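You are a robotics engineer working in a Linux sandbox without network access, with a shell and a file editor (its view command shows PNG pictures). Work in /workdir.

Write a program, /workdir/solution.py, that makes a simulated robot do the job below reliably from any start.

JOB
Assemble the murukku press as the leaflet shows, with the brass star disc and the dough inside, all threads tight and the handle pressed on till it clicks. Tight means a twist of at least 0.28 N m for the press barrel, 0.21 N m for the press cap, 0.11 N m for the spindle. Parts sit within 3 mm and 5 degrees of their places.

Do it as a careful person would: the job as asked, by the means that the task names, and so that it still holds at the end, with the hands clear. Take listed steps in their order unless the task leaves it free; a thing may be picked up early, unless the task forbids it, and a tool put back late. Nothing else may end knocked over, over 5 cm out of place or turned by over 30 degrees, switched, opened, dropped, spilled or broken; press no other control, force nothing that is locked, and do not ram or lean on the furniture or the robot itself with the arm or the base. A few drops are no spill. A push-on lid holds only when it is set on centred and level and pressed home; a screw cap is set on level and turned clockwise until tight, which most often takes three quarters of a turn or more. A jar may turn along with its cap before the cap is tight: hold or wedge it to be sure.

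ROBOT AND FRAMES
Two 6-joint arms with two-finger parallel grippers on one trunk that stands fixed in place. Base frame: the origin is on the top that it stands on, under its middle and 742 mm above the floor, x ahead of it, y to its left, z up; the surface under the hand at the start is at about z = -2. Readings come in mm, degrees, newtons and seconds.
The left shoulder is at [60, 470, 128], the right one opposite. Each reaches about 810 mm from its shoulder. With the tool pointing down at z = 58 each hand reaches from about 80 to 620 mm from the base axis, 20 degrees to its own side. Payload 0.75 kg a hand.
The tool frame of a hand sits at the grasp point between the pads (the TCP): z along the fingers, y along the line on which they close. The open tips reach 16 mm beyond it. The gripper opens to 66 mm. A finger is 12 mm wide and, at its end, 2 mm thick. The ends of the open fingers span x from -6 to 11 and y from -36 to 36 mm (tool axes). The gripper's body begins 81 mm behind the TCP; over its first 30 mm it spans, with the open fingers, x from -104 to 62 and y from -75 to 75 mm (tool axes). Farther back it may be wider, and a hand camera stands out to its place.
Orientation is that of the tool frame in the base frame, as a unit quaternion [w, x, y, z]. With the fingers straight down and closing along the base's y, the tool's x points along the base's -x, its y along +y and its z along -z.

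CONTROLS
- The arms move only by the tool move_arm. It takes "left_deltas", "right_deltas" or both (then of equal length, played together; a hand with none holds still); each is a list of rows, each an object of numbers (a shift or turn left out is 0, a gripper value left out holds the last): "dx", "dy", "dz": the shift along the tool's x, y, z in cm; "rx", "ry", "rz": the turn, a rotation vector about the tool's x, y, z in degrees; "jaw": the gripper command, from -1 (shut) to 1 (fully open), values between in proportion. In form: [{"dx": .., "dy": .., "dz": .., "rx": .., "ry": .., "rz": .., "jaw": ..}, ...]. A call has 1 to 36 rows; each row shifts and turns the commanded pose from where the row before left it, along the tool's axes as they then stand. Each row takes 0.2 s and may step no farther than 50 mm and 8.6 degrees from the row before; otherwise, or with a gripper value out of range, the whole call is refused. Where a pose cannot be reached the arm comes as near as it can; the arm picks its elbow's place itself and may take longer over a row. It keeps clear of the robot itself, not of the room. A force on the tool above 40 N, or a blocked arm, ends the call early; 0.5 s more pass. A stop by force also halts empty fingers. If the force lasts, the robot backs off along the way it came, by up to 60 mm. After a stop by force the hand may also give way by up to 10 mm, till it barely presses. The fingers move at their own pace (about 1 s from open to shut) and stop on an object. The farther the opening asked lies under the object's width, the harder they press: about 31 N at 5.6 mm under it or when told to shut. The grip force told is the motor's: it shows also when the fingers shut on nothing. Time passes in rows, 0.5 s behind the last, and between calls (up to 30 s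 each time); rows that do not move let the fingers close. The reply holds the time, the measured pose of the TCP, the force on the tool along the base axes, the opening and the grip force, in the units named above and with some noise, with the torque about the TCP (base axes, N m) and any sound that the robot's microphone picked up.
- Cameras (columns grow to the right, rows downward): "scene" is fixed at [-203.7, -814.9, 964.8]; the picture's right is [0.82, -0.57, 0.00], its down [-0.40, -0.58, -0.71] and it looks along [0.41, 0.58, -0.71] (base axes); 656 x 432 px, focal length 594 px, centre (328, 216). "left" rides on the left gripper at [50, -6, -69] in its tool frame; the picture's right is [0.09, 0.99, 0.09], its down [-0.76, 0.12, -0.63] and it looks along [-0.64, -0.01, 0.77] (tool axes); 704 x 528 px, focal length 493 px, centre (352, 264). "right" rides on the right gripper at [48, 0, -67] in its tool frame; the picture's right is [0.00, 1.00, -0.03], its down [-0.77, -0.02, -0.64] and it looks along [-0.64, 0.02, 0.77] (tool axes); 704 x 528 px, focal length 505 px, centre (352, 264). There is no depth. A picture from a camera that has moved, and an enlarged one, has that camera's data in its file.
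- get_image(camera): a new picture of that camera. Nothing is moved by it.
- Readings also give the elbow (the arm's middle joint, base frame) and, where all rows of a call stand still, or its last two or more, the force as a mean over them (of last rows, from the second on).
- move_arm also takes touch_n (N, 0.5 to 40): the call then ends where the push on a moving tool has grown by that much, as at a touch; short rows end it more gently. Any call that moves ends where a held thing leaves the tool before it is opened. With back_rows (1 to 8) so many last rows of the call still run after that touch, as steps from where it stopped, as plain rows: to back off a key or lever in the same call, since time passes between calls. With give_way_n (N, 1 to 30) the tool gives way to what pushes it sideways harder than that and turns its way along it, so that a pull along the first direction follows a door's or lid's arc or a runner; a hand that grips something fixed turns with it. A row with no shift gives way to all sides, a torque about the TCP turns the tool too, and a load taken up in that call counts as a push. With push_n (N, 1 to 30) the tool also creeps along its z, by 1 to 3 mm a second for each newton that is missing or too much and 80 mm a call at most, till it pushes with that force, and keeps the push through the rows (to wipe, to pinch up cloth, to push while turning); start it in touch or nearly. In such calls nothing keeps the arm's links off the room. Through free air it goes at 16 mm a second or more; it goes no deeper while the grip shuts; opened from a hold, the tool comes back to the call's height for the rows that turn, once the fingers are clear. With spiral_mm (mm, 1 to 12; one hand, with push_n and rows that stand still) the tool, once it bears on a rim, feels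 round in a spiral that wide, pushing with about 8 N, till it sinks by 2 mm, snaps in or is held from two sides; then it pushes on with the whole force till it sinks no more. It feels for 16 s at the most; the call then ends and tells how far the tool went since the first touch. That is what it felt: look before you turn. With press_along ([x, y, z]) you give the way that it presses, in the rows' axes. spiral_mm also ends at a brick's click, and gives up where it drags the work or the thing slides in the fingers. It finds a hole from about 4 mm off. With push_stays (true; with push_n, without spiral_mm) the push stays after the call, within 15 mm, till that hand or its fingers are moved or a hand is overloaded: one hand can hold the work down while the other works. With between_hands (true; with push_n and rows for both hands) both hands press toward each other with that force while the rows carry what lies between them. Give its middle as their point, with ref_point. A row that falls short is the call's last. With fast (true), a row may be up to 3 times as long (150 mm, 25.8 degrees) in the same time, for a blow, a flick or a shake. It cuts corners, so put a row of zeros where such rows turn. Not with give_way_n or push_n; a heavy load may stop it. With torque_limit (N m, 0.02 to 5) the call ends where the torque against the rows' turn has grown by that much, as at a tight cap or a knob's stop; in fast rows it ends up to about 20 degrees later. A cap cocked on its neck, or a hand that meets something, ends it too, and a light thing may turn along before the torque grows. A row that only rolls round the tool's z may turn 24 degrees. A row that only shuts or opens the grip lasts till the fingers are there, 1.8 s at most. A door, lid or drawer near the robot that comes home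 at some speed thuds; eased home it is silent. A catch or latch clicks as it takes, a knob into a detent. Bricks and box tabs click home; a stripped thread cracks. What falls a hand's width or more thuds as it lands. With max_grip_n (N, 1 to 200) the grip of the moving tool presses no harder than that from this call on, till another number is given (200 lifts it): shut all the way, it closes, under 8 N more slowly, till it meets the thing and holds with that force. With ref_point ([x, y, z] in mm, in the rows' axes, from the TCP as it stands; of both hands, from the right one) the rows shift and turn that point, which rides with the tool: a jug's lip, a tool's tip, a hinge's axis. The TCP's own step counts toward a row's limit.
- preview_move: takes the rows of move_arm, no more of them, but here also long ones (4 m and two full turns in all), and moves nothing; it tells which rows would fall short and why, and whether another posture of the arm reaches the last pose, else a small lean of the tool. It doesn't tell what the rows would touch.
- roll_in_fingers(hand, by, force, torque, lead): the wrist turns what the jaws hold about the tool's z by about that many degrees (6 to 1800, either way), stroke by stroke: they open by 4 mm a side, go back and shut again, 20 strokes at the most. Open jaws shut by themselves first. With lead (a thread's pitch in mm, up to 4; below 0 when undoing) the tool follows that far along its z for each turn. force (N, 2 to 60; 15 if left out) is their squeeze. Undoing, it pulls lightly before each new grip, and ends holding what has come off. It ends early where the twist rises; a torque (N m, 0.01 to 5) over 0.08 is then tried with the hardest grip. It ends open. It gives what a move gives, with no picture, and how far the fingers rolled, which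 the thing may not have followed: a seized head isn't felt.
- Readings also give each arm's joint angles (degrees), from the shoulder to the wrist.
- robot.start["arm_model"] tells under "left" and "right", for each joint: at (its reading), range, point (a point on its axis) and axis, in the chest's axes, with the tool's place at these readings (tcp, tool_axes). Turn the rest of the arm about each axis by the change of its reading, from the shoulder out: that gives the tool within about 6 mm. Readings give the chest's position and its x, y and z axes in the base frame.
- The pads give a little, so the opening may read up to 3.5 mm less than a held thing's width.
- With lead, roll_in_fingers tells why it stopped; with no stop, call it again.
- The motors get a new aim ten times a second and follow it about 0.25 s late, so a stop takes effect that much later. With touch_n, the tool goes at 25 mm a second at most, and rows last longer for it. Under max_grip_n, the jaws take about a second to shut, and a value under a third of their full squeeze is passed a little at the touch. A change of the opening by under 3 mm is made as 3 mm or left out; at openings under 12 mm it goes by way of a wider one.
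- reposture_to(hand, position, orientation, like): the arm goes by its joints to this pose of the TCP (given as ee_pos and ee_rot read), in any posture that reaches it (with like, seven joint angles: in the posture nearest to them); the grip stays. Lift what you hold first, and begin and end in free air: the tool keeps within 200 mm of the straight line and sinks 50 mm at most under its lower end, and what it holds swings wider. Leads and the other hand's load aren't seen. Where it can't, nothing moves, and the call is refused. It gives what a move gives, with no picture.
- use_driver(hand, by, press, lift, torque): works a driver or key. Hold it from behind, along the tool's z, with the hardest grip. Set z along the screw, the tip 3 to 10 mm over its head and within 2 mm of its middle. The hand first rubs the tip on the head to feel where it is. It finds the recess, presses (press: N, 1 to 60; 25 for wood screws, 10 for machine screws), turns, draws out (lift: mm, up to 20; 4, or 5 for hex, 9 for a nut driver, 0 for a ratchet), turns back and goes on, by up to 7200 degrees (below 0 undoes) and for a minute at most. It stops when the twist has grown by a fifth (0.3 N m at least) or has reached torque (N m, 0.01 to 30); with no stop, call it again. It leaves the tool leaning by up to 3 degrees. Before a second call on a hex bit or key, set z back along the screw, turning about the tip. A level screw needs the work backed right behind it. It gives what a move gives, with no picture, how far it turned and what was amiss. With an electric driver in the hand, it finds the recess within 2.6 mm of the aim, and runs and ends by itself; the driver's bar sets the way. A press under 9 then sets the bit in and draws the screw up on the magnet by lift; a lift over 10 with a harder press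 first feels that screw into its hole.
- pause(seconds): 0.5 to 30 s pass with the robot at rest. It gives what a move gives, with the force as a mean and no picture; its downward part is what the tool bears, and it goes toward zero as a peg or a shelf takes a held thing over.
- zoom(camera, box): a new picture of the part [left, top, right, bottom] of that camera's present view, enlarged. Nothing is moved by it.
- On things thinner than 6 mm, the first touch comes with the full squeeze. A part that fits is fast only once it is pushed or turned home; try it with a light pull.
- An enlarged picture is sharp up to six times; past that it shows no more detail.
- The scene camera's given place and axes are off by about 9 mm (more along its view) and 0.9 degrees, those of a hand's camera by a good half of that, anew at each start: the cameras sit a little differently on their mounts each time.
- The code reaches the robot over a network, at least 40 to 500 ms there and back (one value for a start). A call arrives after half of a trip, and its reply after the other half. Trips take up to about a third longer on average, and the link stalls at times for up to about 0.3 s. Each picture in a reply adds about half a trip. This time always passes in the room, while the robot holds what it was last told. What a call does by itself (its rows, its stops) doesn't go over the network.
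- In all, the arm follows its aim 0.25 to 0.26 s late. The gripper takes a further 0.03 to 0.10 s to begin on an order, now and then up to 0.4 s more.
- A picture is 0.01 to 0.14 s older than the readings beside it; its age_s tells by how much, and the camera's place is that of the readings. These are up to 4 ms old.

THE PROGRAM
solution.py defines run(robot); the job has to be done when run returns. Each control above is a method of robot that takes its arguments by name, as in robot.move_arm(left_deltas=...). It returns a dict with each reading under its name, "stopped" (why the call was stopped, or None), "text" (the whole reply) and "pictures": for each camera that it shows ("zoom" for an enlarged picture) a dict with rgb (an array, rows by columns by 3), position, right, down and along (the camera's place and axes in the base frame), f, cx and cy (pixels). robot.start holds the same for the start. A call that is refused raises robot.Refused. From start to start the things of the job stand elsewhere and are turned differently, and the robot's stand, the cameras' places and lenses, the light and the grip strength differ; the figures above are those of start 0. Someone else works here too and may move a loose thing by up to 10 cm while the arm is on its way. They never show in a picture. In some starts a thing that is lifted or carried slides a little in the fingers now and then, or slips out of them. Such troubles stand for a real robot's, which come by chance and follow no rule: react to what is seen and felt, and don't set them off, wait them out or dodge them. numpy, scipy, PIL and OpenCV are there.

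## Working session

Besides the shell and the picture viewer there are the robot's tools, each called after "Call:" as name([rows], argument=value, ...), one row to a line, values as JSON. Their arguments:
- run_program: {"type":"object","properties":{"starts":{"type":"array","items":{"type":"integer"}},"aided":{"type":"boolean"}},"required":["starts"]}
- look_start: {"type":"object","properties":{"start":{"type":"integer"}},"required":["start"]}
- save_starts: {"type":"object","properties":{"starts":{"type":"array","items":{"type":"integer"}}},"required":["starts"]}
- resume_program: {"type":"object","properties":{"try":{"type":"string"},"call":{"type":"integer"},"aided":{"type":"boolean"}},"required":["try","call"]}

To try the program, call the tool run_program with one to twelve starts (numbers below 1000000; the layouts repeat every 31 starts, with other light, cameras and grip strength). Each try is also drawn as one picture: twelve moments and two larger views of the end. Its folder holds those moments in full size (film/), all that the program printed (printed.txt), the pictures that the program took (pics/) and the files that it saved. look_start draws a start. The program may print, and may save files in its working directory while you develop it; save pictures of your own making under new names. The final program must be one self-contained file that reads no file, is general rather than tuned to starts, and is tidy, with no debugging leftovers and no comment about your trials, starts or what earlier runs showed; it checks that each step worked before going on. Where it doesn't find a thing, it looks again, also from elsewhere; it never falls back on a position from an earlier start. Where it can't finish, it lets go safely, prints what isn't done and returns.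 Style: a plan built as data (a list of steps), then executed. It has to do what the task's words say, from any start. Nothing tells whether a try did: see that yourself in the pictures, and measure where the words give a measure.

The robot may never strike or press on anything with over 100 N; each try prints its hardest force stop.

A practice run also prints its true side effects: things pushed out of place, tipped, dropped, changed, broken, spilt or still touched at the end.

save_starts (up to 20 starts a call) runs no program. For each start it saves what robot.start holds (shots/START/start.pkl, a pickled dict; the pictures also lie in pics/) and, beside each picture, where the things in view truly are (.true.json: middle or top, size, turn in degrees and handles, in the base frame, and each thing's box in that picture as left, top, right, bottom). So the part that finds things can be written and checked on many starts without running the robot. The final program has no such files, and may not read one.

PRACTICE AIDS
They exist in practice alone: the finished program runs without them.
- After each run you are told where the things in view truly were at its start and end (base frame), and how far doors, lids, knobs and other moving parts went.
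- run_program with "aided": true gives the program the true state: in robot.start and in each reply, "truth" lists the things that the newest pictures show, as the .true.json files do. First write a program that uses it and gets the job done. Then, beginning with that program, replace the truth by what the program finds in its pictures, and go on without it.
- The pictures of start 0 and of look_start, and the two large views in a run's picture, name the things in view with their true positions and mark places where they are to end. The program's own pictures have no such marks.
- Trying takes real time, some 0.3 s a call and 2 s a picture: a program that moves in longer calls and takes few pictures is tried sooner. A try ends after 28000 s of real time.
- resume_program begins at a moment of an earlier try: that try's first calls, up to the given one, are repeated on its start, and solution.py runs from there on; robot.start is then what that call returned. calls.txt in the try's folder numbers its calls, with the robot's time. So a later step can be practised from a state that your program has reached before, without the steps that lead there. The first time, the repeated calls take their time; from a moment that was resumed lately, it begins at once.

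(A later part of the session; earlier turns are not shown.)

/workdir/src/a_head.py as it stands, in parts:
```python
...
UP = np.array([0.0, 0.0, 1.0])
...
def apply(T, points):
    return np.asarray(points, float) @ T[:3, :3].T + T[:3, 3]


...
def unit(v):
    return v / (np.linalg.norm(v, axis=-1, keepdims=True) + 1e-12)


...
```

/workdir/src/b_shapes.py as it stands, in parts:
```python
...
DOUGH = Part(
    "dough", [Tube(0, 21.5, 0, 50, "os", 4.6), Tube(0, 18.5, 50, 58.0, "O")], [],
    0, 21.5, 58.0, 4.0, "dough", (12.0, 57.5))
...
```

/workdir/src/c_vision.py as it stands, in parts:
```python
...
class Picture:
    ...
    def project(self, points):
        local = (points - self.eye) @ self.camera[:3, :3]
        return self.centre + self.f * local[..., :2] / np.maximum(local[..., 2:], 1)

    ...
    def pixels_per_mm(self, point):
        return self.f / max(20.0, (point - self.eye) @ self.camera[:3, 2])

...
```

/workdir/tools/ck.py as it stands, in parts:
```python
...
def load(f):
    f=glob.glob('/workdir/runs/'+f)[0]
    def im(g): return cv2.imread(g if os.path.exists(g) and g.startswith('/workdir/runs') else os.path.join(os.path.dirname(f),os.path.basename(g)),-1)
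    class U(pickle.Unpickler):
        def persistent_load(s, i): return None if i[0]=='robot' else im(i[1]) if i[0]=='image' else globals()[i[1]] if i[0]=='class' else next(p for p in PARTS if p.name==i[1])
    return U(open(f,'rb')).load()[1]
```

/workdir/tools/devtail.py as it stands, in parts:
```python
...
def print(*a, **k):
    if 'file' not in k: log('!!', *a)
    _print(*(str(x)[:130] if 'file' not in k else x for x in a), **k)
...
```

```bash
cd /workdir && cat src/e_world.py src/f_site.py src/g_rig.py
```

```text
# --------------------------------------------------------------------- world

PICTURE_SLACK = np.array([0.3, 0.3, 0.3, 0.06, 0.06, 0.06])     # what the arm's model leaves unexplained
SIGHTING_SLACK = np.array([0.2, 0.3, 0.3, 0.003])               # model errors: height, tilts, size
LAID_OUT, SEATED, LOOSE = (0.5, 0.1), (0.8, 0.3), (4.0, 4.0)    # slack of a part's height and lean
MOVED_COST = 50.0


@dataclass(eq=False)
class Placement:
    """A part during a time in which it stays put."""
    part: Part
    pose: np.ndarray
    rest: float             # expected height above the table
    slack: tuple            # how far its height and its lean may be from that
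    sightings: list = field(default_factory=list)

    @property
    def at(self):
        return self.pose[:3, 3]


class World:
    """Estimates the parts' poses, their scale, the table's height and the arms' errors together."""

    def __init__(self, arms):
        self.arms = arms
        self.table, self.scale = -4.0, 1.0
        self.placements = []
        self.current = {}
        self.mounted = {}                   # the parts of the press, and their heights at scale 1
        self.fixtures = np.zeros((0, 3))    # points on other things that stand in the way
        self.cost = 0.0

    def expect(self, part, T, rest, slack):
        """Begin a new placement of the part."""
        self.current[part] = Placement(part, T, rest, slack)
        self.placements = [p for p in self.placements if p.sightings or p in self.current.values()]
        self.placements.append(self.current[part])
        return self.current[part]

    def expect_press(self, axis):
        """The press has been handled, and stands near this point now."""
        for part, height in self.mounted.items():
            rest = self.scale * height
            topmost = part is list(self.mounted)[-1]
            self.expect(part, pose((*axis[:2], self.table + rest)), rest, LOOSE if topmost else SEATED)

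    def top_of(self, part):
        return apply(self.current[part].pose, self.scale * part.height * UP)

    def obstacles(self, but=None):
        """Points on all that stands on the table; the tripod counts at any turn."""
        return np.concatenate([self.fixtures] + [
            apply(placement.pose @ spun(turn), self.scale * part.cloud)
            for part, placement in self.current.items() if part is not but
            for turn in ((0, 40, 80) if part is TRIPOD else (0,))])

    def hider(self, picture, part):
        """A test for the points that the other parts hide in the picture."""
        def hidden(points):
            covered = np.zeros(len(points), bool)
            for other in self.current.values():
                if other.part is not part:
                    into = np.diag([1 / self.scale] * 3 + [1]) @ inverse(other.pose)
                    covered |= other.part.hides(apply(into, points), apply(into, picture.eye))
            return covered
        return hidden

    def spot(self, picture, part, guess, radius):
        """The part's sighting within radius of guess, or None."""
        hidden, best = self.hider(picture, part), None
        for place in likely_places(picture, part, guess, self.scale, radius, 1 if radius <= 30 else 3, hidden):
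            for farther in (0, -0.04, 0.04, -0.08, 0.08):
                start = pose(farther * (place[:3, 3] + part.height * UP - picture.eye)) @ place
                fit = fit_part(picture, part, start, self.scale, (10, 10, 10, 2, 2, 10), hidden)
                if fit and fit.in_view > 0.55 and (best is None or fit.quality > best.quality):
                    best = fit
                if not fit or not 0.45 < fit.quality < 0.86 or fit.in_view < 0.45:
                    break
        return best if best and best.quality > GOOD_FIT else None

    def observe(self, picture, wanted=()):
        """Find the known parts near their places and the wanted ones anywhere; returns those seen."""
        sightings = {}
        for part in PARTS:
            known = self.current.get(part)
            if known and any(sighting.picture is picture for sighting in known.sightings):
                continue
            sighting = known and self.spot(picture, part, known.pose, 30)
            if not sighting and part in wanted:
                rest = known.rest if known else part.rest
                sighting = self.spot(picture, part, pose((300, 0, self.table + rest)), 510)
                if sighting:
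                    self.expect(part, sighting.pose, rest, LOOSE if known else LAID_OUT)
            if sighting:
                sightings[part] = sighting
        picture.shed()
        self.record(sightings)
        return sightings

    def record(self, sightings):
        """Take in one picture's sightings; one that contradicts the rest marks a moved part."""
        for part, sighting in sightings.items():
            self.current[part].sightings.append(sighting)
        allowed, suspects = self.cost + MOVED_COST + 10 * len(sightings), list(sightings)
        while suspects and self.adjust() > allowed:
            part = min(suspects, key=self.cost_without_newest)
            suspects.remove(part)
            old = self.current[part]
            self.expect(part, sightings[part].pose, old.rest, LOOSE).sightings.append(old.sightings.pop())
            if not suspects:
                self.adjust()

    def cost_without_newest(self, part):
        sightings = self.current[part].sightings
        newest = sightings.pop()
        cost = self.adjust()
        sightings.append(newest)
        return cost

    def adjust(self):
        """Bundle adjustment over all sightings; returns the remaining cost."""
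        pictures = list(dict.fromkeys(s.picture for p in self.placements for s in p.sightings))
        slots, size = {}, 2
        for owner in [*self.arms, *self.placements, *pictures]:
            width = len(ERROR_SPREAD) if isinstance(owner, Arm) else 6
            slots[owner] = np.arange(size, size + width)
            size += width
        for _ in range(8):
            normal, pull, cost = np.zeros((size, size)), np.zeros(size), 0.0
            for columns, jacobian, miss in self.conditions(slots, pictures):
                normal[np.ix_(columns, columns)] += jacobian.T @ jacobian
                pull[columns] += jacobian.T @ miss
                cost += miss @ miss
            step = np.linalg.solve(normal + 1e-4 * np.eye(size), pull)
            self.table += step[0]
            self.scale += step[1]
            for arm in self.arms:
                arm.errors = arm.errors + step[slots[arm]]
            for placement in self.placements:
                placement.pose = nudged(placement.pose, step[slots[placement]])
            for picture in pictures:
                picture.slack = picture.slack + step[slots[picture]]
            self.cost = cost - step @ pull
            if step @ pull < 0.5:
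                break
        for picture in pictures:
            picture.camera = nudged(picture.arm.camera_at(picture.q)[0], picture.slack)
        return self.cost

    def conditions(self, slots, pictures):
        """Weighted linear conditions (columns, jacobian, miss) on a step of all unknowns."""
        def prior(columns, miss, spread):
            return columns, np.diag(1 / np.asarray(spread, float)), np.asarray(miss) / spread

        yield prior([0, 1], [-4 - self.table, 1 - self.scale], (6, 0.06))
        for arm in self.arms:
            yield prior(slots[arm], -arm.errors, ERROR_SPREAD)
        camera_steps = {}
        for picture in pictures:
            camera, camera_steps[picture] = picture.arm.camera_at(picture.q)
            picture.camera = nudged(camera, picture.slack)
            yield prior(slots[picture], -picture.slack, PICTURE_SLACK)
        for placement in self.placements:
            own = slots[placement]
            height, lean = placement.slack
            lean = max(lean, 1.0) if placement.part is SPINDLE else lean
            yield prior(own[3:], np.cross(placement.pose[:3, 2], UP) / RAD, (lean, lean, 30))
            gap = self.table + placement.rest - placement.at[2]
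            yield [0, own[2]], np.array([[-1.0, 1.0]]) / height, np.array([gap]) / height
            for sighting in placement.sightings:
                picture = sighting.picture
                by_part, by_camera, by_scale, miss = self.edge_conditions(placement, sighting)
                yield (np.r_[own, slots[picture], slots[picture.arm], 1],
                       np.c_[by_part, by_camera, by_camera @ camera_steps[picture], by_scale], miss)

    def edge_conditions(self, placement, sighting):
        """A sighting's edges boiled down to seven conditions, allowing for model errors."""
        picture, root = sighting.picture, np.sqrt(sighting.weights)[:, None]
        points = self.facing_like(placement, sighting)
        miss = ((sighting.uv - picture.project(points)) * sighting.normals).sum(1) * root[:, 0]
        rate = picture.edge_gradient(points, sighting.normals) * root

        def about(origin):
            return np.c_[rate, np.cross(points - origin, rate) * RAD, ((points - origin) * rate).sum(1)]

        by_part, by_camera, central = about(placement.at), -about(picture.eye), about(points.mean(0))
        basis = np.linalg.qr(central)[0].T
        errors = basis @ central[:, [2, 3, 4, 6]] * SIGHTING_SLACK
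        whiten = np.linalg.solve(np.linalg.cholesky(np.eye(7) + errors @ errors.T), basis)
        return whiten @ by_part[:, :6], whiten @ by_camera[:, :6], whiten @ by_part[:, 6] / self.scale, whiten @ miss

    def facing_like(self, placement, sighting):
        """The sighting's points on the placed part, turned by its symmetry to face as they did."""
        turn = bearing(placement.pose[:3, :3].T @ sighting.pose[:3, 0])
        if placement.part.period:
            turn -= wrapped(turn, placement.part.period)
        return apply(placement.pose @ spun(turn), self.scale * sighting.points)


# --------------------------------------------------------- room on the table

CELL = 4.0
GROUND = np.stack(np.meshgrid(np.arange(40, 400, CELL), np.arange(-220, 200, CELL), indexing="ij"), -1)
MAST_BERTH = 155.0      # from the robot's middle to the axis of a turning hand


def table_room(world, pictures):
    """For each cell of GROUND, how far the bare table extends round it."""
    points = np.dstack([GROUND, np.full(GROUND.shape[:2], world.table)])
    views, votes = np.zeros((2, *GROUND.shape[:2]))
    for arm in {picture.arm for picture in pictures}:
        own = [(picture, picture.project(points)) for picture in pictures if picture.arm is arm]
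        colours = np.log([sample(cv2.blur(picture.rgb.astype(np.float32), (5, 5)), uv) + 1 for picture, uv in own])
        seen = np.array([picture.shows(uv) for picture, uv in own])
        tints = np.diff(colours, axis=-1)
        bare = np.linalg.norm(tints - np.median(tints[seen], axis=0), axis=-1) < 0.12
        views += seen.sum(0)
        votes += (seen & bare).sum(0)
    bare = votes > 0.3 * views
    for leg in LEGS:
        foot = apply(world.current[TRIPOD].pose, world.scale * FOOT_CIRCLE * toward(leg))
        bare |= np.linalg.norm(points - foot, axis=-1) < 2 * FOOT_RADIUS
    return CELL * cv2.distanceTransform(cv2.medianBlur(bare.astype(np.uint8), 5), cv2.DIST_L2, 5)


def best_site(world, room, reaches, yaw):
    """The tripod's pose with most room for its feet, its hands and the arms' reaches."""
    sites = GROUND[::2, ::2]

    def distance(point):
        return np.linalg.norm(sites - point[:2], axis=-1)

    margins = [reach - distance(arm.shoulder) for arm, reach in reaches.items()]
    margins += [distance(other.at) - world.scale * (other.part.radius + FOOT_CIRCLE + FOOT_RADIUS)
                for other in world.current.values() if other.part is not TRIPOD]
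    margins.append(distance(np.zeros(2)) - MAST_BERTH)
    options = []
    for turn in range(-60, 60, 10):
        feet = [sites + world.scale * FOOT_CIRCLE * toward(yaw + turn + leg)[:2] for leg in LEGS]
        spare = [sample(room, (foot - GROUND[0, 0])[..., ::-1] / CELL) - world.scale * FOOT_RADIUS for foot in feet]
        cramp = np.exp(-np.array(margins + spare) / 10).sum(0)
        options.append((cramp.min(), pose((*sites.reshape(-1, 2)[cramp.argmin()], world.table), (0, 0, yaw + turn))))
    return min(options, key=lambda option: option[0])[1]


# ------------------------------------------------ looking, carrying, grasping

# Views for the left hand, mirrored for the right: TCP, heading, lean ahead, lean aside.
SURVEY = [((270, 270, 230), 0, -15, 0), ((300, 400, 200), -90, 0, 0), ((310, 170, 200), 80, 0, 0),
          ((190, 300, 170), -10, 12, 20), ((340, 240, 190), -130, 0, -15), ((230, 90, 200), -40, -10, -15),
          ((300, 130, 170), -95, 8, 15)]
PARKED = ((240, 340, 210), -40)
CLEARANCE, BERTH = 15.0, 22.0       # kept above and beside the things on the way
TRAY_HEIGHT = 15.0
FARTHEST_VIEW = 380.0               # the leaflet stands behind the trays
HOLDER = [radius * toward(a) + 33 * UP for radius in (8, 18) for a in range(0, 360, 30)]


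def gaps(T, boxes, points):
    """How far each point lies beside and below each box of a hand at T."""
    local, boxes = apply(inverse(T), points)[:, None], np.array(boxes)
    outside = np.maximum(boxes[:, :2] - local[..., :2], local[..., :2] - boxes[:, 2:4])
    return np.linalg.norm(outside.clip(0), axis=2), local[..., 2] - boxes[:, 4]


class Rig:
    """The two arms and what they know."""

    def __init__(self, robot):
        self.left, self.right = self.arms = [Arm(robot, "left"), Arm(robot, "right")]
        self.world = World(self.arms)
        self.overview = [arm.first_picture() for arm in self.arms]
        self.room = None
        self.working = None

    def mirrored(self, arm, at, heading, ahead=0, aside=0):
        side = 1 if arm is self.left else -1
        return pointing_down(np.multiply(at, (1, side, 1)), side * heading) @ pose(turn=(side * aside, -ahead, 0))

    def employ(self, arm):
        """Let this arm work next, with the other one out of its way."""
        if self.working not in (None, arm):
            self.travel(self.working, self.mirrored(self.working, *PARKED))
        self.working = arm
        return arm

    def lowest_clear(self, arm, poses):
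        """For each tool pose, the least height at which the hand and its load are clear of all things."""
        boxes, points = hand_boxes(arm.opening) + (arm.load.boxes if arm.load else []), self.world.obstacles()
        floor = self.world.table + TRAY_HEIGHT + max(box[4] for box in boxes)
        heights = []
        for T in poses:
            beside, below = gaps(T, boxes, points)
            heights.append(CLEARANCE + np.max(T[2, 3] - below[beside < BERTH], initial=floor))
        return np.array(heights)

    def travel(self, arm, target):
        """Go to target, or as near above it as is clear, rising no more than the way requires."""
        poses = [arm.tool] + arm.line_to(target, 25)
        heights = self.lowest_clear(arm, poses)
        for end in (0, -1):
            heights[end] = max(heights[end], poses[end][2, 3])
        heights = np.minimum(np.maximum.accumulate(heights), np.maximum.accumulate(heights[::-1])[::-1])
        path = poses[:1]
        for T, height in zip(poses[1:] + poses[-1:], np.r_[np.maximum(heights[:-1], heights[1:]), heights[-1]]):
            climb = np.linspace(path[-1][2, 3], height, int(np.ceil(abs(height - path[-1][2, 3]) / 12)) + 1)
            path += [at_height(path[-1], z) for z in climb[1:]] + [at_height(T, height)]
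        arm.follow(path[1:])

    def vantage(self, arm, part, T):
        """A pose level with T and near it, from which the camera sees the part past fingers and load."""
        placed, scale = self.world.current[part].pose, self.world.scale
        frame = arm.first_picture()
        if arm.load:
            frame.block(apply(arm.tool, arm.load.cloud))

        def merit(view):
            frame.camera = view @ arm.camera_mount
            points = part.outline(apply(inverse(placed), frame.eye) / scale, True)[0] * (1.1, 1.1, 1)
            in_view = frame.shows(frame.project(apply(placed, scale * points))).mean()
            detour = flat_distance(view[:3, 3], T[:3, 3]) + 0.3 * flat_distance(view[:3, 3], arm.tool[:3, 3])
            return in_view - detour / 400

        ahead, aside = toward(heading_of(T)), toward(heading_of(T) + 90)
        views = [pose(y * aside - x * ahead) @ T for x in range(0, 61, 12) for y in range(-90, 91, 18)]
        return next((view for view in sorted(views, key=merit, reverse=True) if arm.reaches(view)), T)

    def sees(self, arm, part):
        """Take a picture, and tell whether it shows the part anywhere."""
        picture = arm.look()
        if arm.load:
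            arm.measure_load(picture)
        return part in self.world.observe(picture, [part])

    def find(self, arm, part, T):
        """Look at the part from near T, and round about if it is not there; returns how far it has moved."""
        believed = self.world.top_of(part)
        self.travel(arm, self.vantage(arm, part, T))
        if not self.sees(arm, part):
            self.search(arm, part, believed)
        return flat_distance(believed, self.world.top_of(part))

    def search(self, arm, part, centre):
        out, height = arm.outward(centre), max(arm.tool[2, 3], self.world.table + 170)
        places = [centre] + [centre + 110 * toward(out + a) for a in (90, -90, 180, 0)]
        for place, turn in product(places, (0, 70, -70)):
            view = at_height(pointing_down(place - 110 * toward(out + turn), out + turn), height)
            if flat_distance(view[:3, 3], (0, 0)) > MAST_BERTH and view[0, 3] < FARTHEST_VIEW and arm.reaches(raised(view, 20)):
                self.travel(arm, view)
                if self.sees(arm, part):
                    return
        raise Failure(f"the {part.name} is not to be seen")

    def grasp_pose(self, arm, part, grip):
        """Of the ways to take the part, the one with room round the hand and little wrist turning."""
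        boxes, points = hand_boxes(grip.opening(self.world.scale)), self.world.obstacles(but=part)
        options = []
        for T in grip.tool_poses(self.world.current[part].pose, self.world.scale):
            q = arm.joints_for(at_height(T, self.world.top_of(part)[2] + FINGERTIP[2] + CLEARANCE + 10))
            if q is not None and abs(q[5]) < ROLL_RANGE - 20:
                room = min(25, np.maximum(*gaps(arm.eased(T), boxes, points)).min())
                askew = np.linalg.norm(arm.eased(T)[:3, 1] - T[:3, 1]) / RAD
                options.append((room - 2 * askew - abs(q[5] - arm.q[5]) / 50 - abs(q[5]) / 40, T))
        if not options:
            raise Failure(f"the {part.name} is out of the {arm.side} hand's reach")
        return max(options, key=lambda option: option[0])[1]

    def reach_round(self, arm, grasp, within):
        """Bring the open fingers down round a part."""
        self.travel(arm, grasp)
        arm.settle(at_height(grasp, arm.tool[2, 3]), within=(1.5, 3.0, 1.2))
        arm.move(raised(grasp, 2), 6)
        arm.settle(grasp, within=within)

    def close_on(self, arm, part, grip):
        arm.set_opening(0, grip.force)
        if not grip.fits(arm.opening, self.world.scale):
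            raise Failure(f"the fingers have missed the {part.name}")

    def pick(self, part, grip, arms):
        """Take the part with the nearest of these arms, which is returned."""
        world = self.world
        for _ in range(4):
            top = world.top_of(part)
            arm = self.employ(min(arms, key=lambda arm: flat_distance(arm.shoulder, top)))
            arm.set_opening(grip.opening(world.scale))
            above = at_height(self.grasp_pose(arm, part, grip), top[2] + FINGERTIP[2] + CLEARANCE + 10)
            if self.find(arm, part, above) < 6:
                break
        self.reach_round(arm, self.grasp_pose(arm, part, grip), (0.7, min(1.2, part.height / 5), 0.6))
        self.close_on(arm, part, grip)
        placed = world.current.pop(part).pose
        world.mounted.pop(part, None)
        arm.load = Load(part, grip, world.scale, inverse(arm.tool) @ placed, placed)
        return arm

    def release(self, arm, grip):
        if arm.load:
            placed = arm.tool @ arm.load.pose
            self.world.expect(arm.load.part, placed, placed[2, 3] - self.world.table, LOOSE)
            arm.load = None
        arm.set_opening(grip.opening(self.world.scale))
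        arm.relax()

    def put_down(self, arm, placed):
        """Set the load down at this pose."""
        T = placed @ inverse(arm.load.pose)
        self.travel(arm, T)
        arm.move(raised(T, 3), 6)
        arm.dip(arm.load.foot, arm.tool[2, 3] - T[2, 3], 0)
        self.release(arm, arm.load.grip)

    def recover(self):
        """After a failure: stop pressing, and note a load that has slipped out."""
        arm, world = self.working, self.world
        arm.relax()
        load = arm.load
        if load and not load.grip.fits(arm.opening, world.scale):
            arm.load = None
            world.expect(load.part, pose((*apply(arm.tool, load.foot)[:2], world.table)), 0.0, LOOSE)

    def inspect(self, arm, part, height, axis):
        """Look at a part that should now top the press at this height; returns how much higher it is."""
        world = self.world
        world.mounted[part] = height
        world.expect_press(axis)
        self.look_at_press(arm, part)
        return world.current[part].at[2] - world.table - world.scale * height

    def look_at_press(self, arm, part):
        for _ in range(3):
            top = max((self.world.top_of(other) for other in self.world.mounted), key=lambda point: point[2])
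            if self.find(arm, part, pointing_down(top + (FINGERTIP[2] + 25) * UP, arm.outward(top))) < 12:
                return
            self.world.expect_press(self.world.current[part].at)
```

```bash
cd /workdir && cat src/h_steps.py src/i_plan.py tools/devtail.py tools/build.py tools/show.sh tools/ck.py tools/lib.py tools/ed.py tools/shapefit.py
```

```text
# --------------------------------------------------------------------- steps

GRIPS = {
    TRIPOD: Grip(68.5, 7.2, 17, range(60, 360, 120), ahead=3.2, aside=32.5),
    DISC: Grip(0.3, 55.0, 12),
    BARREL: Grip(63.0, 56.0, 12),
    DOUGH: Grip(42.0, 43.0, 12, force=4.0),
    PISTON: Grip(11.0, 17.8, 8),
    CAP: Grip(16.0, 27.9, 20, range(30, 360, 60), ahead=0.5),
    SPINDLE: Grip(71.0, 23.6, 20, ahead=0.5),
    HANDLE: Grip(3.0, 21.4, 20, range(0, 360, 180), ahead=3.2),
}
FEELING = [np.zeros(3)] * 2 + [radius * toward(a + 25 * radius) for radius in (1.2, 2.4) for a in range(0, 360, 60)]


@dataclass(frozen=True)
class Joint:
    """How a part goes onto the press; heights are above the table, at scale 1."""
    part: Part
    base: Part          # the part on or in whose mouth it is set
    side: str           # the arm that does it
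    entry: float        # it has found the mouth once it has sunk this far; 0 if that cannot be felt
    depth: float        # how far it is lowered before it is let go
    loose: float        # its height once it is let go
    home: float         # its height in the finished press
    play: float = 2.0   # how far it may be from these heights
    pitch: float = 0.0
    tight: float = 0.0  # N m


def find_parts(rig):
    """Find all parts, and calibrate the arms on them."""
    world = rig.world

    def missing():
        return [part for part in PARTS if part not in world.current]

    for arm in rig.arms:
        rig.employ(arm)
        for view in SURVEY:
            arm.move(rig.mirrored(arm, *view))
            rig.overview.append(arm.look())
            world.observe(rig.overview[-1], missing())
    for picture in rig.overview:
        picture.camera = nudged(picture.arm.camera_at(picture.q)[0], picture.slack)
        world.observe(picture, missing())
    if missing():
        raise Failure("not to be seen: " + ", ".join(part.name for part in missing()))
    world.fixtures = world.current[SPINDLE].at + HOLDER
    rig.room = table_room(world, rig.overview)


def stand_tripod(rig):
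    """Stand the tripod where the left arm reaches over the barrel and the right one over the whole press."""
    world = rig.world
    tops = {rig.left: BARREL_JOINT.home + BARREL.height + GRIPS[DOUGH].level,
            rig.right: SPINDLE_JOINT.home + SPINDLE.height + GRIPS[HANDLE].level}
    reaches = {arm: arm.reach_at(world.table + world.scale * top + FINGERTIP[2] + 5) for arm, top in tops.items()}
    arm = rig.working if rig.working.load else rig.pick(TRIPOD, GRIPS[TRIPOD], rig.arms)
    site = best_site(world, rig.room, reaches, bearing(arm.load.source[:3, 0]))
    rig.put_down(arm, site)
    rig.inspect(rig.employ(rig.left), TRIPOD, 0.0, site[:3, 3])
    if flat_distance(world.current[TRIPOD].at, site[:3, 3]) > 8 or tilt_of(world.current[TRIPOD].pose) > 2:
        raise Failure("the tripod does not stand where it should")


def offer(rig, arm, joint):
    """Bring the load to the mouth of its base, and feel it in."""
    world, load = rig.world, arm.load

    def aimed(shift=0):
        mouth = world.top_of(joint.base)
        return load.tool_for(mouth + shift, arm.outward(mouth))

    def sunk():
        return world.top_of(joint.base)[2] - apply(arm.tool, load.foot)[2]

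    for _ in range(3):
        if rig.find(arm, joint.base, raised(aimed(), CLEARANCE)) < 12:
            break
        world.expect_press(world.current[joint.base].at)
    rig.travel(arm, aimed())
    depth = world.scale * joint.depth
    for shift in FEELING:
        for _ in range(3):
            arm.move(raised(aimed(shift), 5), 5)
            arm.settle(aimed(shift), load.foot, (0.5, 1.5, 0.8), above=3.0)
            if arm.measure_load(arm.look()) < 0.8:
                break
        arm.dip(load.foot, min(depth, joint.entry + 2) - sunk(), 2.0 if depth else 0.0)
        if not joint.entry or sunk() > joint.entry:
            if depth > sunk() + 2:
                arm.move(raised(aimed(shift), -depth), 3, touching=True)
            return
    raise Failure(f"the {joint.part.name} does not find its place on the {joint.base.name}")


def sits_right(rig, arm, joint):
    proud = rig.inspect(arm, joint.part, joint.loose, rig.world.top_of(joint.base))
    level = tilt_of(rig.world.current[joint.part].pose) < 5
    return level and joint.home - joint.loose - joint.play < proud < joint.play


def set_on(rig, joint):
    """Take a part from where it lies, set it on the press and let go."""
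    world, part = rig.world, joint.part
    arm = rig.employ(getattr(rig, joint.side))
    if part in world.mounted and sits_right(rig, arm, joint):
        return
    if not arm.load:
        if all(sighting.picture.arm is not arm for sighting in world.current[joint.base].sightings):
            rig.look_at_press(arm, joint.base)
        rig.pick(part, GRIPS[part], [arm])
    offer(rig, arm, joint)
    rig.release(arm, GRIPS[part])
    if not sits_right(rig, arm, joint):
        raise Failure(f"the {part.name} does not sit right")


def turn_to_stop(arm, tight, friction):
    """Turn clockwise as far as the wrist goes; returns True once the twist is well over tight."""
    step = 28
    while arm.rolled + step < ROLL_RANGE:
        arm.roll(step, 15)
        twist = arm.twist() - friction
        if twist > 1.3 * tight and arm.twist(0.6) - friction > 1.3 * tight:
            return True
        step = 7 if twist > 0.7 * tight else 28
    return False


def screw_home(rig, joint):
    """Screw a part on, stroke by stroke, until it is tight."""
    world, part, arm = rig.world, joint.part, getattr(rig, joint.side)
    grip = replace(GRIPS[part], ahead=0.0)
    if not world.current[part].sightings:
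        rig.look_at_press(arm, part)
    axis, yaw = world.current[part].at, bearing(world.current[part].pose[:3, 0])
    height, home = axis[2], world.table + world.scale * joint.home

    def wound_back():
        """The grasp that leaves the wrist the longest stroke, and the wrist's turn in it."""
        grasps = grip.tool_poses(pose((*axis[:2], height), (0, 0, yaw)), world.scale)
        turns = [(T, arm.handedness * q[5]) for T in grasps if (q := arm.joints_for(T)) is not None]
        if not turns:
            raise Failure("the press is out of reach")
        return min(turns, key=lambda option: (option[1] + ROLL_RANGE - 6) % 360)

    arm.set_opening(grip.opening(world.scale))
    rig.reach_round(arm, wound_back()[0], (0.8, 1.2, 0.8))
    arm.roll(-3, 3)
    arm.roll(3, 3)
    friction = max(0.0, arm.twist(0.6))
    world.expect_press(axis)
    for _ in range(int(1.5 * max(0, height - home) / joint.pitch) + 3):
        rig.close_on(arm, part, grip)
        start, first, free = arm.rolled, arm.tool[:3, 3], arm.aim - arm.drive * arm.lag
        arm.command([free + share * arm.pressing(5.0) for share in (0.5, 1)])
        tight = turn_to_stop(arm, joint.tight, friction)
        axis, yaw = (first + arm.tool[:3, 3]) / 2, heading_of(arm.tool) - grip.headings[0]
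        height = max(home, height - joint.pitch * (arm.rolled - start) / 360)
        arm.relax()
        rig.release(arm, grip)
        if tight:
            break
        grasp, turn = wound_back()
        arm.roll(turn - arm.rolled, 20)
        arm.settle(grasp, within=(1.2, 1.5, 1.0))
    proud = rig.inspect(arm, part, joint.home, axis)
    if not tight or proud > joint.play:
        raise Failure(f"the {part.name} is not screwed home")


def press_home(rig, joint):
    """Press on the middle of a part with the shut fingers, harder and harder until it clicks."""
    world, part, arm = rig.world, joint.part, getattr(rig, joint.side)
    if not world.current[part].sightings:
        rig.look_at_press(arm, part)
    top = world.top_of(part)
    T = pointing_down(top, arm.outward(top)) @ pose(-FINGERTIP)
    arm.set_opening(0)
    for forces in ((8, 12, 16, 20), (10, 28), (10, 38)):
        if arm.clicked:
            break
        rig.travel(arm, T)
        arm.move(raised(T, 5), 5)
        arm.settle(T, within=(0.8, 1.5, 0.8), above=3.0)
        arm.dip(FINGERTIP, arm.tool[2, 3] - T[2, 3] + 1, 3.0)
        with suppress(Stopped):
            for force in forces:
                upright = arm.joints_for(at_height(T, arm.tool[2, 3]), arm.q)
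                arm.command([upright - arm.sag + arm.pressing(force) - arm.lag * ELBOW] * 3)
                if arm.clicked:
                    break
        arm.relax()
    proud = rig.inspect(arm, part, joint.home, top)
    if not arm.clicked or proud > joint.play:
        raise Failure(f"the {part.name} has not clicked home")


def clear_hands(rig):
    rig.employ(None)


# ---------------------------------------------------------------------- plan

DISC_JOINT = Joint(DISC, TRIPOD, "left", entry=0, depth=0, loose=65.25, home=65.25, play=5.0)
BARREL_JOINT = Joint(BARREL, TRIPOD, "left", entry=0, depth=2, loose=74.5, home=68.3, pitch=2.0, tight=0.28)
DOUGH_JOINT = Joint(DOUGH, BARREL, "left", entry=6, depth=39, loose=68.1, home=68.1, play=8.0)
PISTON_JOINT = Joint(PISTON, BARREL, "right", entry=4, depth=24, loose=126.5, home=126.5, play=4.0)
CAP_JOINT = Joint(CAP, BARREL, "right", entry=0, depth=0.5, loose=153.0, home=147.5, pitch=2.0, tight=0.21)
SPINDLE_JOINT = Joint(SPINDLE, CAP, "right", entry=3, depth=6, loose=168.0, home=151.3, pitch=5.0, tight=0.11)
HANDLE_JOINT = Joint(HANDLE, SPINDLE, "right", entry=3, depth=9, loose=238.3, home=237.3)

PLAN = [
    ("find the parts", find_parts),
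    ("stand the tripod within reach", stand_tripod),
    ("lay the star disc into the ring", set_on, DISC_JOINT),
    ("set the barrel into the ring", set_on, BARREL_JOINT),
    ("screw the barrel tight", screw_home, BARREL_JOINT),
    ("put the dough into the barrel", set_on, DOUGH_JOINT),
    ("lay the piston on the dough", set_on, PISTON_JOINT),
    ("set the cap on the barrel", set_on, CAP_JOINT),
    ("screw the cap tight", screw_home, CAP_JOINT),
    ("set the spindle into the cap", set_on, SPINDLE_JOINT),
    ("screw the spindle tight", screw_home, SPINDLE_JOINT),
    ("set the handle on the spindle", set_on, HANDLE_JOINT),
    ("press the handle on till it clicks", press_home, HANDLE_JOINT),
    ("take the hands clear", clear_hands),
]
ATTEMPTS = 4


def carry_out(robot, rig, name, action, *arguments):
    """Try a step until its own check passes; returns whether it did."""
    for _ in range(ATTEMPTS):
        try:
            action(rig, *arguments)
            return True
        except (Failure, robot.Refused) as trouble:
            print(f"{name}: {trouble}")
        with suppress(Failure, robot.Refused):
            rig.recover()
    return False


def give_up(robot, rig):
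    """Put back what is held, and take the hands clear."""
    arm = rig.working
    with suppress(Failure, robot.Refused):
        if arm.load:
            rig.put_down(arm, arm.load.source)
    with suppress(Failure, robot.Refused):
        arm.set_opening(FULL_OPENING)
        clear_hands(rig)


def run(robot):
    rig = Rig(robot)
    for number, step in enumerate(PLAN):
        if not carry_out(robot, rig, *step):
            give_up(robot, rig)
            print("Not done: " + "; ".join(name for name, *_ in PLAN[number:]))
            return
    print("The press is assembled.")
# ---- development harness
import pickle as _pk, os as _os, sys as _sys, json as _js, time as _tm, traceback as _tb, io as _io
np.set_printoptions(suppress=True, linewidth=200, precision=2)
_LOG = open('log.txt', 'w')
def log(*a):
    print(*a, file=_LOG); _LOG.flush()
exec(open('/workdir/tools/common.py').read())
class Proxy:
    def __init__(s, robot, n=0):
        s.r, s.n, s.start, s.Refused, s.truth, s.t0 = robot, n, robot.start, robot.Refused, {}, _tm.time()
        s.note(robot.start)
    def note(s, o):
        for t in o.get('truth') or []: s.truth[t['name']] = t
    def __getattr__(s, name):
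        def call(**kw):
            s.n += 1
            o = getattr(s.r, name)(**kw); s.note(o)
            h = kw.get('hand') or ('left' if 'left_deltas' in kw else 'right')
            opts = {k: (len(v) if k.endswith('deltas') else v) for k, v in kw.items() if k not in ('position', 'orientation', 'like')}
            if h + '_ee_pos' in o:
                std = ('time', 'left_', 'right_', 'chest', 'left joints allow', 'right joints allow')
                extra = [l for l in o['text'].split('\n') if l and not l.startswith(std)]
                log(f"   #{s.n} t{o['time']:.0f} {name[:6]} {opts} p{o[h+'_ee_pos']} F{o[h+'_contact_force']} M{o[h+'_ft_torque']} o{o[h+'_opening']} g{o[h+'_grip_force']}", 'STOP:' + str(o['stopped']) if o['stopped'] else '', extra or '')
            else: log(f"   #{s.n} {name} {opts}", o.get('text', '')[:200] if name == 'preview_move' else '')
            return o
        return call
_IMS = {}
def _im(f, near):
    f = f if _os.path.exists(f) and f.startswith('/workdir/runs') else _os.path.join(_os.path.dirname(near), _os.path.basename(f))
    o = cv2.imread(f, -1); _IMS[id(o)] = (f, o); return o
class _P(_pk.Pickler):
    def persistent_id(s, o):
        if isinstance(o, Proxy): return ('robot',)
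        if isinstance(o, np.ndarray) and o.dtype == np.uint8 and o.size > 100000:
            if id(o) not in _IMS:
                _IMS[id(o)] = (_os.path.abspath(f'im_{len(_IMS)}.png'), o); cv2.imwrite(_IMS[id(o)][0], o)
            return ('image', _IMS[id(o)][0])
        if isinstance(o, Part) and o in PARTS: return ('part', o.name)
        if isinstance(o, type) and globals().get(o.__name__) is o and o.__module__ == Arm.__module__: return ('class', o.__name__)
def save(rig, name):
    for p in rig.world.placements:
        for x in p.sightings: x.picture.shed()
    n = rig.left.robot.n
    _P(open(f'ck_{n:04d}_{name}.pkl', 'wb')).dump((n, rig)); log('== checkpoint', name, n, 'real %.0f s' % (_tm.time() - rig.left.robot.t0))
def load(f, proxy):
    class U(_pk.Unpickler):
        def persistent_load(s, i): return proxy if i[0] == 'robot' else _im(i[1], f) if i[0] == 'image' else globals()[i[1]] if i[0] == 'class' else next(p for p in PARTS if p.name == i[1])
    n, rig = U(open(f, 'rb')).load()
    if proxy: proxy.n = n
    for a in rig.arms:
        a.wrist = apply(inverse(a.home_pose), a.hinges[4]); a.in_turns = getattr(a, 'in_turns', False)
    return rig
_observe = World.observe
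def _obs(self, picture, *a, **k):
    n = list(self.placements); t = _tm.process_time(); S = _observe(self, picture, *a, **k)
    log('  seen', ' '.join(f'{p.name}:{v.quality:.2f}/{v.in_view:.1f}' for p, v in S.items()), '| cost %.1f s %.3f table %.1f' % (self.cost, self.scale, self.table), 'new', [p.part.name for p in self.placements if p not in n], 'slack', picture.slack, '%.1fs' % (_tm.process_time() - t))
    if getattr(picture, 'n', 0) and getattr(RIG[0], 'done', 0):
        L = picture.arm.load
        overlay(picture, [(p, self.current[p].pose) for p in self.current if p in S or p in (a[0] if a else ())] + ([(L.part, picture.arm.tool @ L.pose)] if L else []), self.scale, 'obs')
    return S
World.observe = _obs
_look = Arm.look
def _lk(self):
    p = _look(self); p.n = self.robot.n; return p
Arm.look = _lk
_settle = Arm.settle
def _st(self, target, point=FINGERTIP, *a, **k):
    n = self.robot.n; r = _settle(self, target, point, *a, **k)
    log('  settled', self.robot.n - n, 'calls, miss', difference(self.tool @ pose(point), target @ pose(point)), 'sag', self.sag); return r
Arm.settle = _st
def report(rig):
    TP = true_poses(list(rig.left.robot.truth.values()))
    for a in rig.arms: log(a.side, a.errors)
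    for p in rig.world.current.values(): log(' ', p.part.name, len(p.sightings), p.at, 'tilt %.1f' % tilt_of(p.pose), difference(p.pose, TP[p.part])[:3] if p.part in TP else '')
def truth(rig, *names):
    for n in names: log('  TRUE', rig.left.robot.truth.get(TN[n]))
def run(robot):
    proxy = Proxy(robot)
    try:
        rig = load(RESUME, proxy) if RESUME else Rig(proxy); RIG.append(rig)
        if 'script' in globals(): return script(rig)
        for number, step in list(enumerate(PLAN))[getattr(rig, 'done', 0):STOP]:
            log('=====', number, step[0])
            ok = carry_out(proxy, rig, *step); rig.done = number + 1
            if not ok:
                print('Not done:', step[0]); log('GIVE UP'); give_up(proxy, rig); return
            if number == 0: report(rig)
            if proxy.truth or number == 0: save(rig, f's{number}')
        print('ok', proxy.n, 'calls; real %.0f s' % (_tm.time() - proxy.t0))
    except Exception:
        log(_tb.format_exc()); _print(_tb.format_exc()[-300:])
RIG = []
_print = print
def print(*a, **k):
    if 'file' not in k: log('!!', *a)
    _print(*(str(x)[:130] if 'file' not in k else x for x in a), **k)
_ml = Arm.measure_load
_fp = fit_outline
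_FITS = []
def fit_outline(*a, **k):
    f = _fp(*a, **k); _FITS.append(round(f.quality, 2) if f else 0); return f
def _m(self, p):
    _FITS.clear(); b = self.load.pose; r = _ml(self, p); L = self.load
    log('  LOAD', L.part.name, 'foot', L.foot, 'lean', L.pose[:2, 2] / RAD, 'moved', L.foot - b[:3, 3], 'q', _FITS[0], max(_FITS), len(_FITS), 'vs truth', _vs(L.part, self.tool @ L.pose)); return r
Arm.measure_load = _m
def _vs(part, T):
    TP = true_poses(list(RIG[0].left.robot.truth.values()))
    return (apply(T, part.height / 2 * UP) - apply(TP[part], part.height / 2 * UP), RIG[0].left.robot.truth[TN[part.name]]['tilt']) if part in TP else ''
_ins = Rig.inspect
def _i(self, arm, part, h, axis):
    r = _ins(self, arm, part, h, axis); P = self.world.current[part]
    log('  INSPECT', part.name, 'proud %.2f tilt %.1f' % (r, tilt_of(P.pose)), P.at, 'moved', (P.at - axis)[:2], 'vs truth', _vs(part, P.pose)); return r
Rig.inspect = _i
_dip = Arm.dip
def _d(self, point, depth, force):
    p = apply(self.tool, point); _dip(self, point, depth, force); log('  DIP %.1f' % depth, apply(self.tool, point) - p)
Arm.dip = _d
_tw = Arm.twist
_TW = []
def _t(self, seconds=0.0):
    r = _tw(self, seconds); _TW.append(('m%.2f' if seconds else '%.2f') % r); return r
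Arm.twist = _t
_tts = turn_to_stop
def turn_to_stop(arm, *a):
    p, r0 = arm.tool[:3, 3], arm.rolled; r = _tts(arm, *a); log('  STROKE', r, '%.0f..%.0f' % (r0, arm.rolled), p, arm.tool[:3, 3] - p, arm.opening, ' '.join(_TW).replace('0.', '.')); _TW.clear(); return r
def overlay(picture, items, s, name):
    im = cv2.resize(picture.rgb, None, fx=1, fy=1)
    for part, T in items: draw(im, picture, part, T, s, r=1)
    cv2.imwrite(f'ov_{picture.n:04d}_{name}.jpg', im[..., ::-1])
def scene(rig, at, half=90):
    r = rig.left.robot; p = Picture(SCENE0[0] if SCENE0 else r.get_image(camera='scene')['pictures']['scene'])
    if not SCENE0: SCENE0.append(dict(rgb=p.rgb, f=p.f, cx=p.centre[0]+.5, cy=p.centre[1]+.5, position=p.eye, right=p.camera[:3,0], down=p.camera[:3,1], along=p.camera[:3,2]))
    c = p.project(np.array(at, float)); h = half * p.pixels_per_mm(np.array(at, float))
    r.zoom(camera='scene', box=[int(max(0, c[0]-1.5*h)), int(max(0, c[1]-h)), int(min(p.rgb.shape[1], c[0]+1.5*h)), int(min(p.rgb.shape[0], c[1]+h))])
SCENE0 = []
import sys,glob
# build.py final | build.py dev [ck=GLOB] [stop=N] [script=FILE]
src=''.join(open(f).read() for f in sorted(glob.glob('/workdir/src/[a-j]_*.py')))
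if sys.argv[1]=='final': out=src.rstrip()+'\n'
else:
    o=dict(a.split('=') for a in sys.argv[2:])
    ck=glob.glob('/workdir/runs/'+o['ck'])[0] if 'ck' in o else None
    out=src+f'\nRESUME={ck!r}\nSTOP={o.get("stop",99)}\n'+open('/workdir/tools/devtail.py').read()+(open(o['script']).read() if 'script' in o else '')
    print(ck)
compile(out,'solution.py','exec');open('/workdir/solution.py','w').write(out)
#!/bin/bash
# show.sh RUN_startN FROMSTEP [calls] : log from a step on
f=$(ls -d /workdir/runs/$1)/log.txt
sed -n "/^===== ${2:-0} /,/^===== ${TO:-99} /p" $f | grep -v "^   #.*\(get_image\|zoom\)" | grep -v "^  File\|^    [a-z~^]\|^     \|^Traceback" | { if [ -z "$3" ]; then grep -v "^   #.*[^']$" ; else cat; fi; } | sed "s/move_a {'\(left\|right\)_deltas': /mv /; s/ sag \[.*//; s/ slack \[[^]]*\]//; s/array//; s/  */ /g; s/\[ /[/g; s/ 0\./ ./g; s/-0\./-./g" | cut -c1-${W:-200}
exec(open('/workdir/tools/lib.py').read())
def load(f):
    f=glob.glob('/workdir/runs/'+f)[0]
    def im(g): return cv2.imread(g if os.path.exists(g) and g.startswith('/workdir/runs') else os.path.join(os.path.dirname(f),os.path.basename(g)),-1)
    class U(pickle.Unpickler):
        def persistent_load(s, i): return None if i[0]=='robot' else im(i[1]) if i[0]=='image' else globals()[i[1]] if i[0]=='class' else next(p for p in PARTS if p.name==i[1])
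    return U(open(f,'rb')).load()[1]
import os
os.environ['OMP_NUM_THREADS']='1';os.environ['OPENBLAS_NUM_THREADS']='1'
import sys,glob,pickle,time,json
sys.path.insert(0,'/workdir/tools')
from montage import montage
for _f in sorted(glob.glob('/workdir/src/[a-j]_*.py')): exec(compile(open(_f).read(),_f,'exec'))
exec(open('/workdir/tools/common.py').read())
def sub(f,a,b):
    f='/workdir/'+f; s=open(f).read(); assert s.count(a)==1,(f,a,s.count(a)); open(f,'w').write(s.replace(a,b))
def between(f,a,b,new):
    f='/workdir/'+f; s=open(f).read(); i=s.index(a); j=s.index(b,i) if b else len(s); open(f,'w').write(s[:i]+new+s[j:])
exec(open('/workdir/tools/lib.py').read())
def fit_shape(make,x0,views,sig=1.5,iters=6,spread=(0.5,0.5,0.3,0.2,0.2,2),reach_mm=(3,2,1.5,1,0.8,0.8)):
    """views: list of (picture,T,scale)"""
    x=np.array(x0,float);views=[list(v) for v in views];n=len(x)
    for it in range(iters):
        N=np.eye(n)/sig**2;b=(np.array(x0)-x)/sig**2;Q=[];rs=[]
        for v in views:
            p,T,s=v[:3];part=make(*x);d=p.pixels_per_mm(T[:3,3])
            r=max(2,reach_mm[min(it,len(reach_mm)-1)]*d)
            f=fit_outline(p,part.outline,T,s,spread,[r,r])
            if f is None or f.in_view<0.5 or f.quality<0.3: continue
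            Q.append(f.quality);T=f.pose;eye=apply(inverse(T),p.eye)/s
            def allpts(pt):
                return np.concatenate([e[0] for so in pt.round_solids+pt.other_solids for e in so.edges(eye)])
            A=allpts(part);idx=np.linalg.norm(f.points[:,None]-A[None],axis=2).argmin(1)
            X=apply(T,s*f.points);miss=((f.uv-p.project(X))*f.normals).sum(1);rate=p.edge_gradient(X,f.normals)
            J=[]
            for k in range(n):
                y=x.copy();y[k]+=1e-3;B=allpts(make(*y))
                J.append((((B-A)[idx]@T[:3,:3].T*s/1e-3)*rate).sum(1) if len(B)==len(A) else 0*miss)
            J=np.array(J).T;Jp=np.c_[rate,np.cross(X-T[:3,3],rate)*RAD];w=f.weights
            Npp=Jp.T@(Jp*w[:,None])+np.diag(1/np.square(spread));Nxp=J.T@(Jp*w[:,None])
            N+=J.T@(J*w[:,None])-Nxp@np.linalg.solve(Npp,Nxp.T);b+=J.T@(w*miss);rs.append(np.median(abs(miss[w>0]))/d)
        x+=np.linalg.solve(N,b)
    print(np.round(x,2),'+-',np.round(np.sqrt(np.diag(np.linalg.inv(N))),2),'q %.2f n %d med %.3f mm'%(np.mean(Q),len(Q),np.mean(rs)))
    return x
def P(r,o,per=0): return Part('x',r,o,per,30,30,0,'brass',(1,1))
if __name__=='__main__':
    D=pickle.load(open('tmp/calpics.pkl','rb'))
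    PI={st:[] for st in D}
    for st in D:
        for x in D[st]['pics']:
            p=Picture(x);p.blocked=x['blocked'];PI[st].append(p)
    def V(name,sts=(2,11)): return [(p,D[st]['poses'][name],D[st]['scale']) for st in sts for p in PI[st] if p.shows(p.project(D[st]['poses'][name][None,:3,3]))[0]]
    for sts in ((2,),(11,)):
        print('disc');fit_shape(lambda r,h,c,o,i:P([Tube(0,r,0,h,'O')],[Star(c*toward(a)+h*UP,o,i,0) for a in(0,120,240)]),[27.5,2.8,11.4,6.7,3.1],V('star disc',sts))
        print('handle');fit_shape(lambda r,h,f,c,z,a,b,d,g:P([Tube(0,r,0,h,'O',f)],[Block((e*c,0,z),(a,b,d),g) for e in(1,-1)]),[11,18,1.5,33.5,8,22.5,8,8,4],V('handle',sts))
        print('tripod');fit_shape(lambda ri,ro,t,l,rl,bo,f,fc,fr,fh,ff,a1,z1,a2,z2,a3,a4,rr:P([Tube(ri,ro,bo,t,'oOI',f),Tube(rl,ri,bo,l,'iI')],[so for leg in LEGS for so in(Tube(0,fr,0,fh,'O',ff,fc*toward(leg)),Rod(a1*toward(leg)+z1*UP,a2*toward(leg)+z2*UP,rr),Rod(a3*toward(leg)+47*UP,a4*toward(leg)+12*UP,rr))]),[28.9,36.3,76.6,65,21,60.7,1,73,10.3,8.5,1.5,40,63,55,56,62,71,4.5],V('tripod',sts))
        print('cap');fit_shape(lambda r,h,f,ri,t,c:P([Tube(0,r,0,h,'oO',f),Tube(ri,13,h,t,'I')],[Prism(6,c,h,t,30)]),[31.8,11,0.7,5.25,26.8,16.1],V('cap',sts))
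        print('piston');fit_shape(lambda r,h,f,k,t,g:P([Tube(0,r,0,h,'oO',f),Tube(0,k,h,t,'Os',g),Tube(0,k,h,h+1,'o')],[]),[24.3,8,0.5,9,24,1.5],V('piston',sts))
        print('dough');fit_shape(lambda r,h,f:P([Tube(0,r,0,h,'oOs',f)],[]),[21.5,58,3],V('dough',sts))
        print('barrel');fit_shape(lambda ri,ro,t,rs:P([Tube(ri,ro,0,t,'oOI'),Tube(ri,rs,10,75,'s')],[]),[24.8,27.9,85.3,27.95],V('barrel',sts))
        print('spindle');fit_shape(lambda r,a,b,rh,rp,f:P([Tube(0,r,35,a,'s'),Tube(0,rh,a,b,'oOs'),Tube(0,rp,b,98,'Os',f)],[]),[4.85,69.6,85.6,11.8,3.8,1.5],V('spindle',sts))
```

```bash
cd /workdir && cat tools/common.py; ls runs/030_start20 | grep ck_; W=200 tools/show.sh 030_start20 5 | head -30; cat > tmp/dv.py <<'E'
exec(open('/workdir/tools/ck.py').read())
rig=load('030_start20/ck*s4*'); w=rig.world
pl=w.current[DOUGH]; print(len(pl.sightings), w.scale, pl.pose)
ims=[]
for s in pl.sightings:
    p=s.picture; c=p.project(apply(pl.pose,w.scale*29*UP)); d=p.pixels_per_mm(apply(pl.pose,w.scale*40*UP)); h=int(48*d)
    im=cv2.getRectSubPix(p.rgb,(2*h,2*h),tuple(map(float,c))); ims.append(cv2.resize(im,(330,330),interpolation=cv2.INTER_CUBIC)[...,::-1]); print(round(d,2),round(s.quality,2), np.round(np.degrees(np.arccos(unit(p.eye-pl.at)[2]))))
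ims=ims[:12]
while len(ims)%4: ims.append(0*ims[0])
cv2.imwrite('tmp/a.png',np.vstack([np.hstack(ims[i:i+4]) for i in range(0,len(ims),4)]))
E
python tmp/dv.py
```

```text
np.set_printoptions(suppress=True,linewidth=200,precision=2)
TN={'tripod':'press tripod','star disc':'star disc','barrel':'press barrel','dough':'dough roll','piston':'piston','cap':'press cap','spindle':'spindle','handle':'wooden handle'}
def true_poses(truth):
    T={t['name']:t for t in truth};out={}
    for p in PARTS:
        t=T.get(TN[p.name])
        if t is None: continue
        P=pose([*t['centre'][:2],t['foot_top_z'][0]],(0,0,t['yaw']))
        if p is TRIPOD: P=P@pose((0,-18.2*t['size'][0]/146.7,0))
        out[p]=P
    return out
def draw(im,pic,part,T,s,col=(0,255,255),r=0):
    P,_=part.outline(apply(inverse(T),pic.eye)/s)
    for u in pic.project(apply(T,s*P)).clip(-9,2000):
        cv2.circle(im,(int(round(u[0])),int(round(u[1]))),r,col,-1)
    return im
ck_0029_s0.pkl
ck_0045_s1.pkl
ck_0073_s2.pkl
ck_0110_s3.pkl
ck_0187_s4.pkl
===== 5 put the dough into the barrel
 seen dough:0.95/1.0 | cost 252.7 s 1.071 table -.7 new [] .3s
 settled 0 calls, miss [0.94 -.65 -.02 -.35 -.08 .22]
 settled 1 calls, miss [0.26 -.42 .33 -.07 .27 -.19]
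 LOAD dough foot [-2.37 .58 68.15] lean [4. 1.24] moved [-5.35 .31 3.07] q .41 .64 27 vs truth (([3.68, -5.11, -.41]), 1)
 seen barrel:0.98/0.7 cap:0.90/1.0 spindle:0.88/0.9 handle:0.94/0.8 | cost 260.4 s 1.071 table -.6 new [] .7s
!! put the dough into the barrel: the left hand cannot reach [184. -20. 250.]
 LOAD dough foot [-12.41 .13 72.75] lean [10.72 .8 ] moved [-10.04 -.45 4.6 ] q .65 .71 27 vs truth (([4.16, -11.37, -4.13]), 4)
 seen barrel:0.93/0.7 cap:0.91/1.0 handle:0.90/0.8 | cost 267.7 s 1.071 table -.6 new [] .8s
!! put the dough into the barrel: the left hand cannot reach [174. -23. 239.]
!! put the dough into the barrel: the left hand cannot reach [242. 3. 256.]
!! put the dough into the barrel: the left hand cannot reach [242. 4. 255.]
!! Not done: put the dough into the barrel
GIVE UP
6 1.0708068351870743 [[ -0.62   0.79  -0.   352.68]
 [ -0.79  -0.62   0.   262.32]
 [ -0.     0.     1.     3.47]
 [  0.     0.     0.     1.  ]]
1.66 0.83 20.0
1.6 0.95 36.0
1.74 0.88 30.0
1.6 0.92 46.0
1.76 0.86 43.0
1.74 0.93 25.0
```

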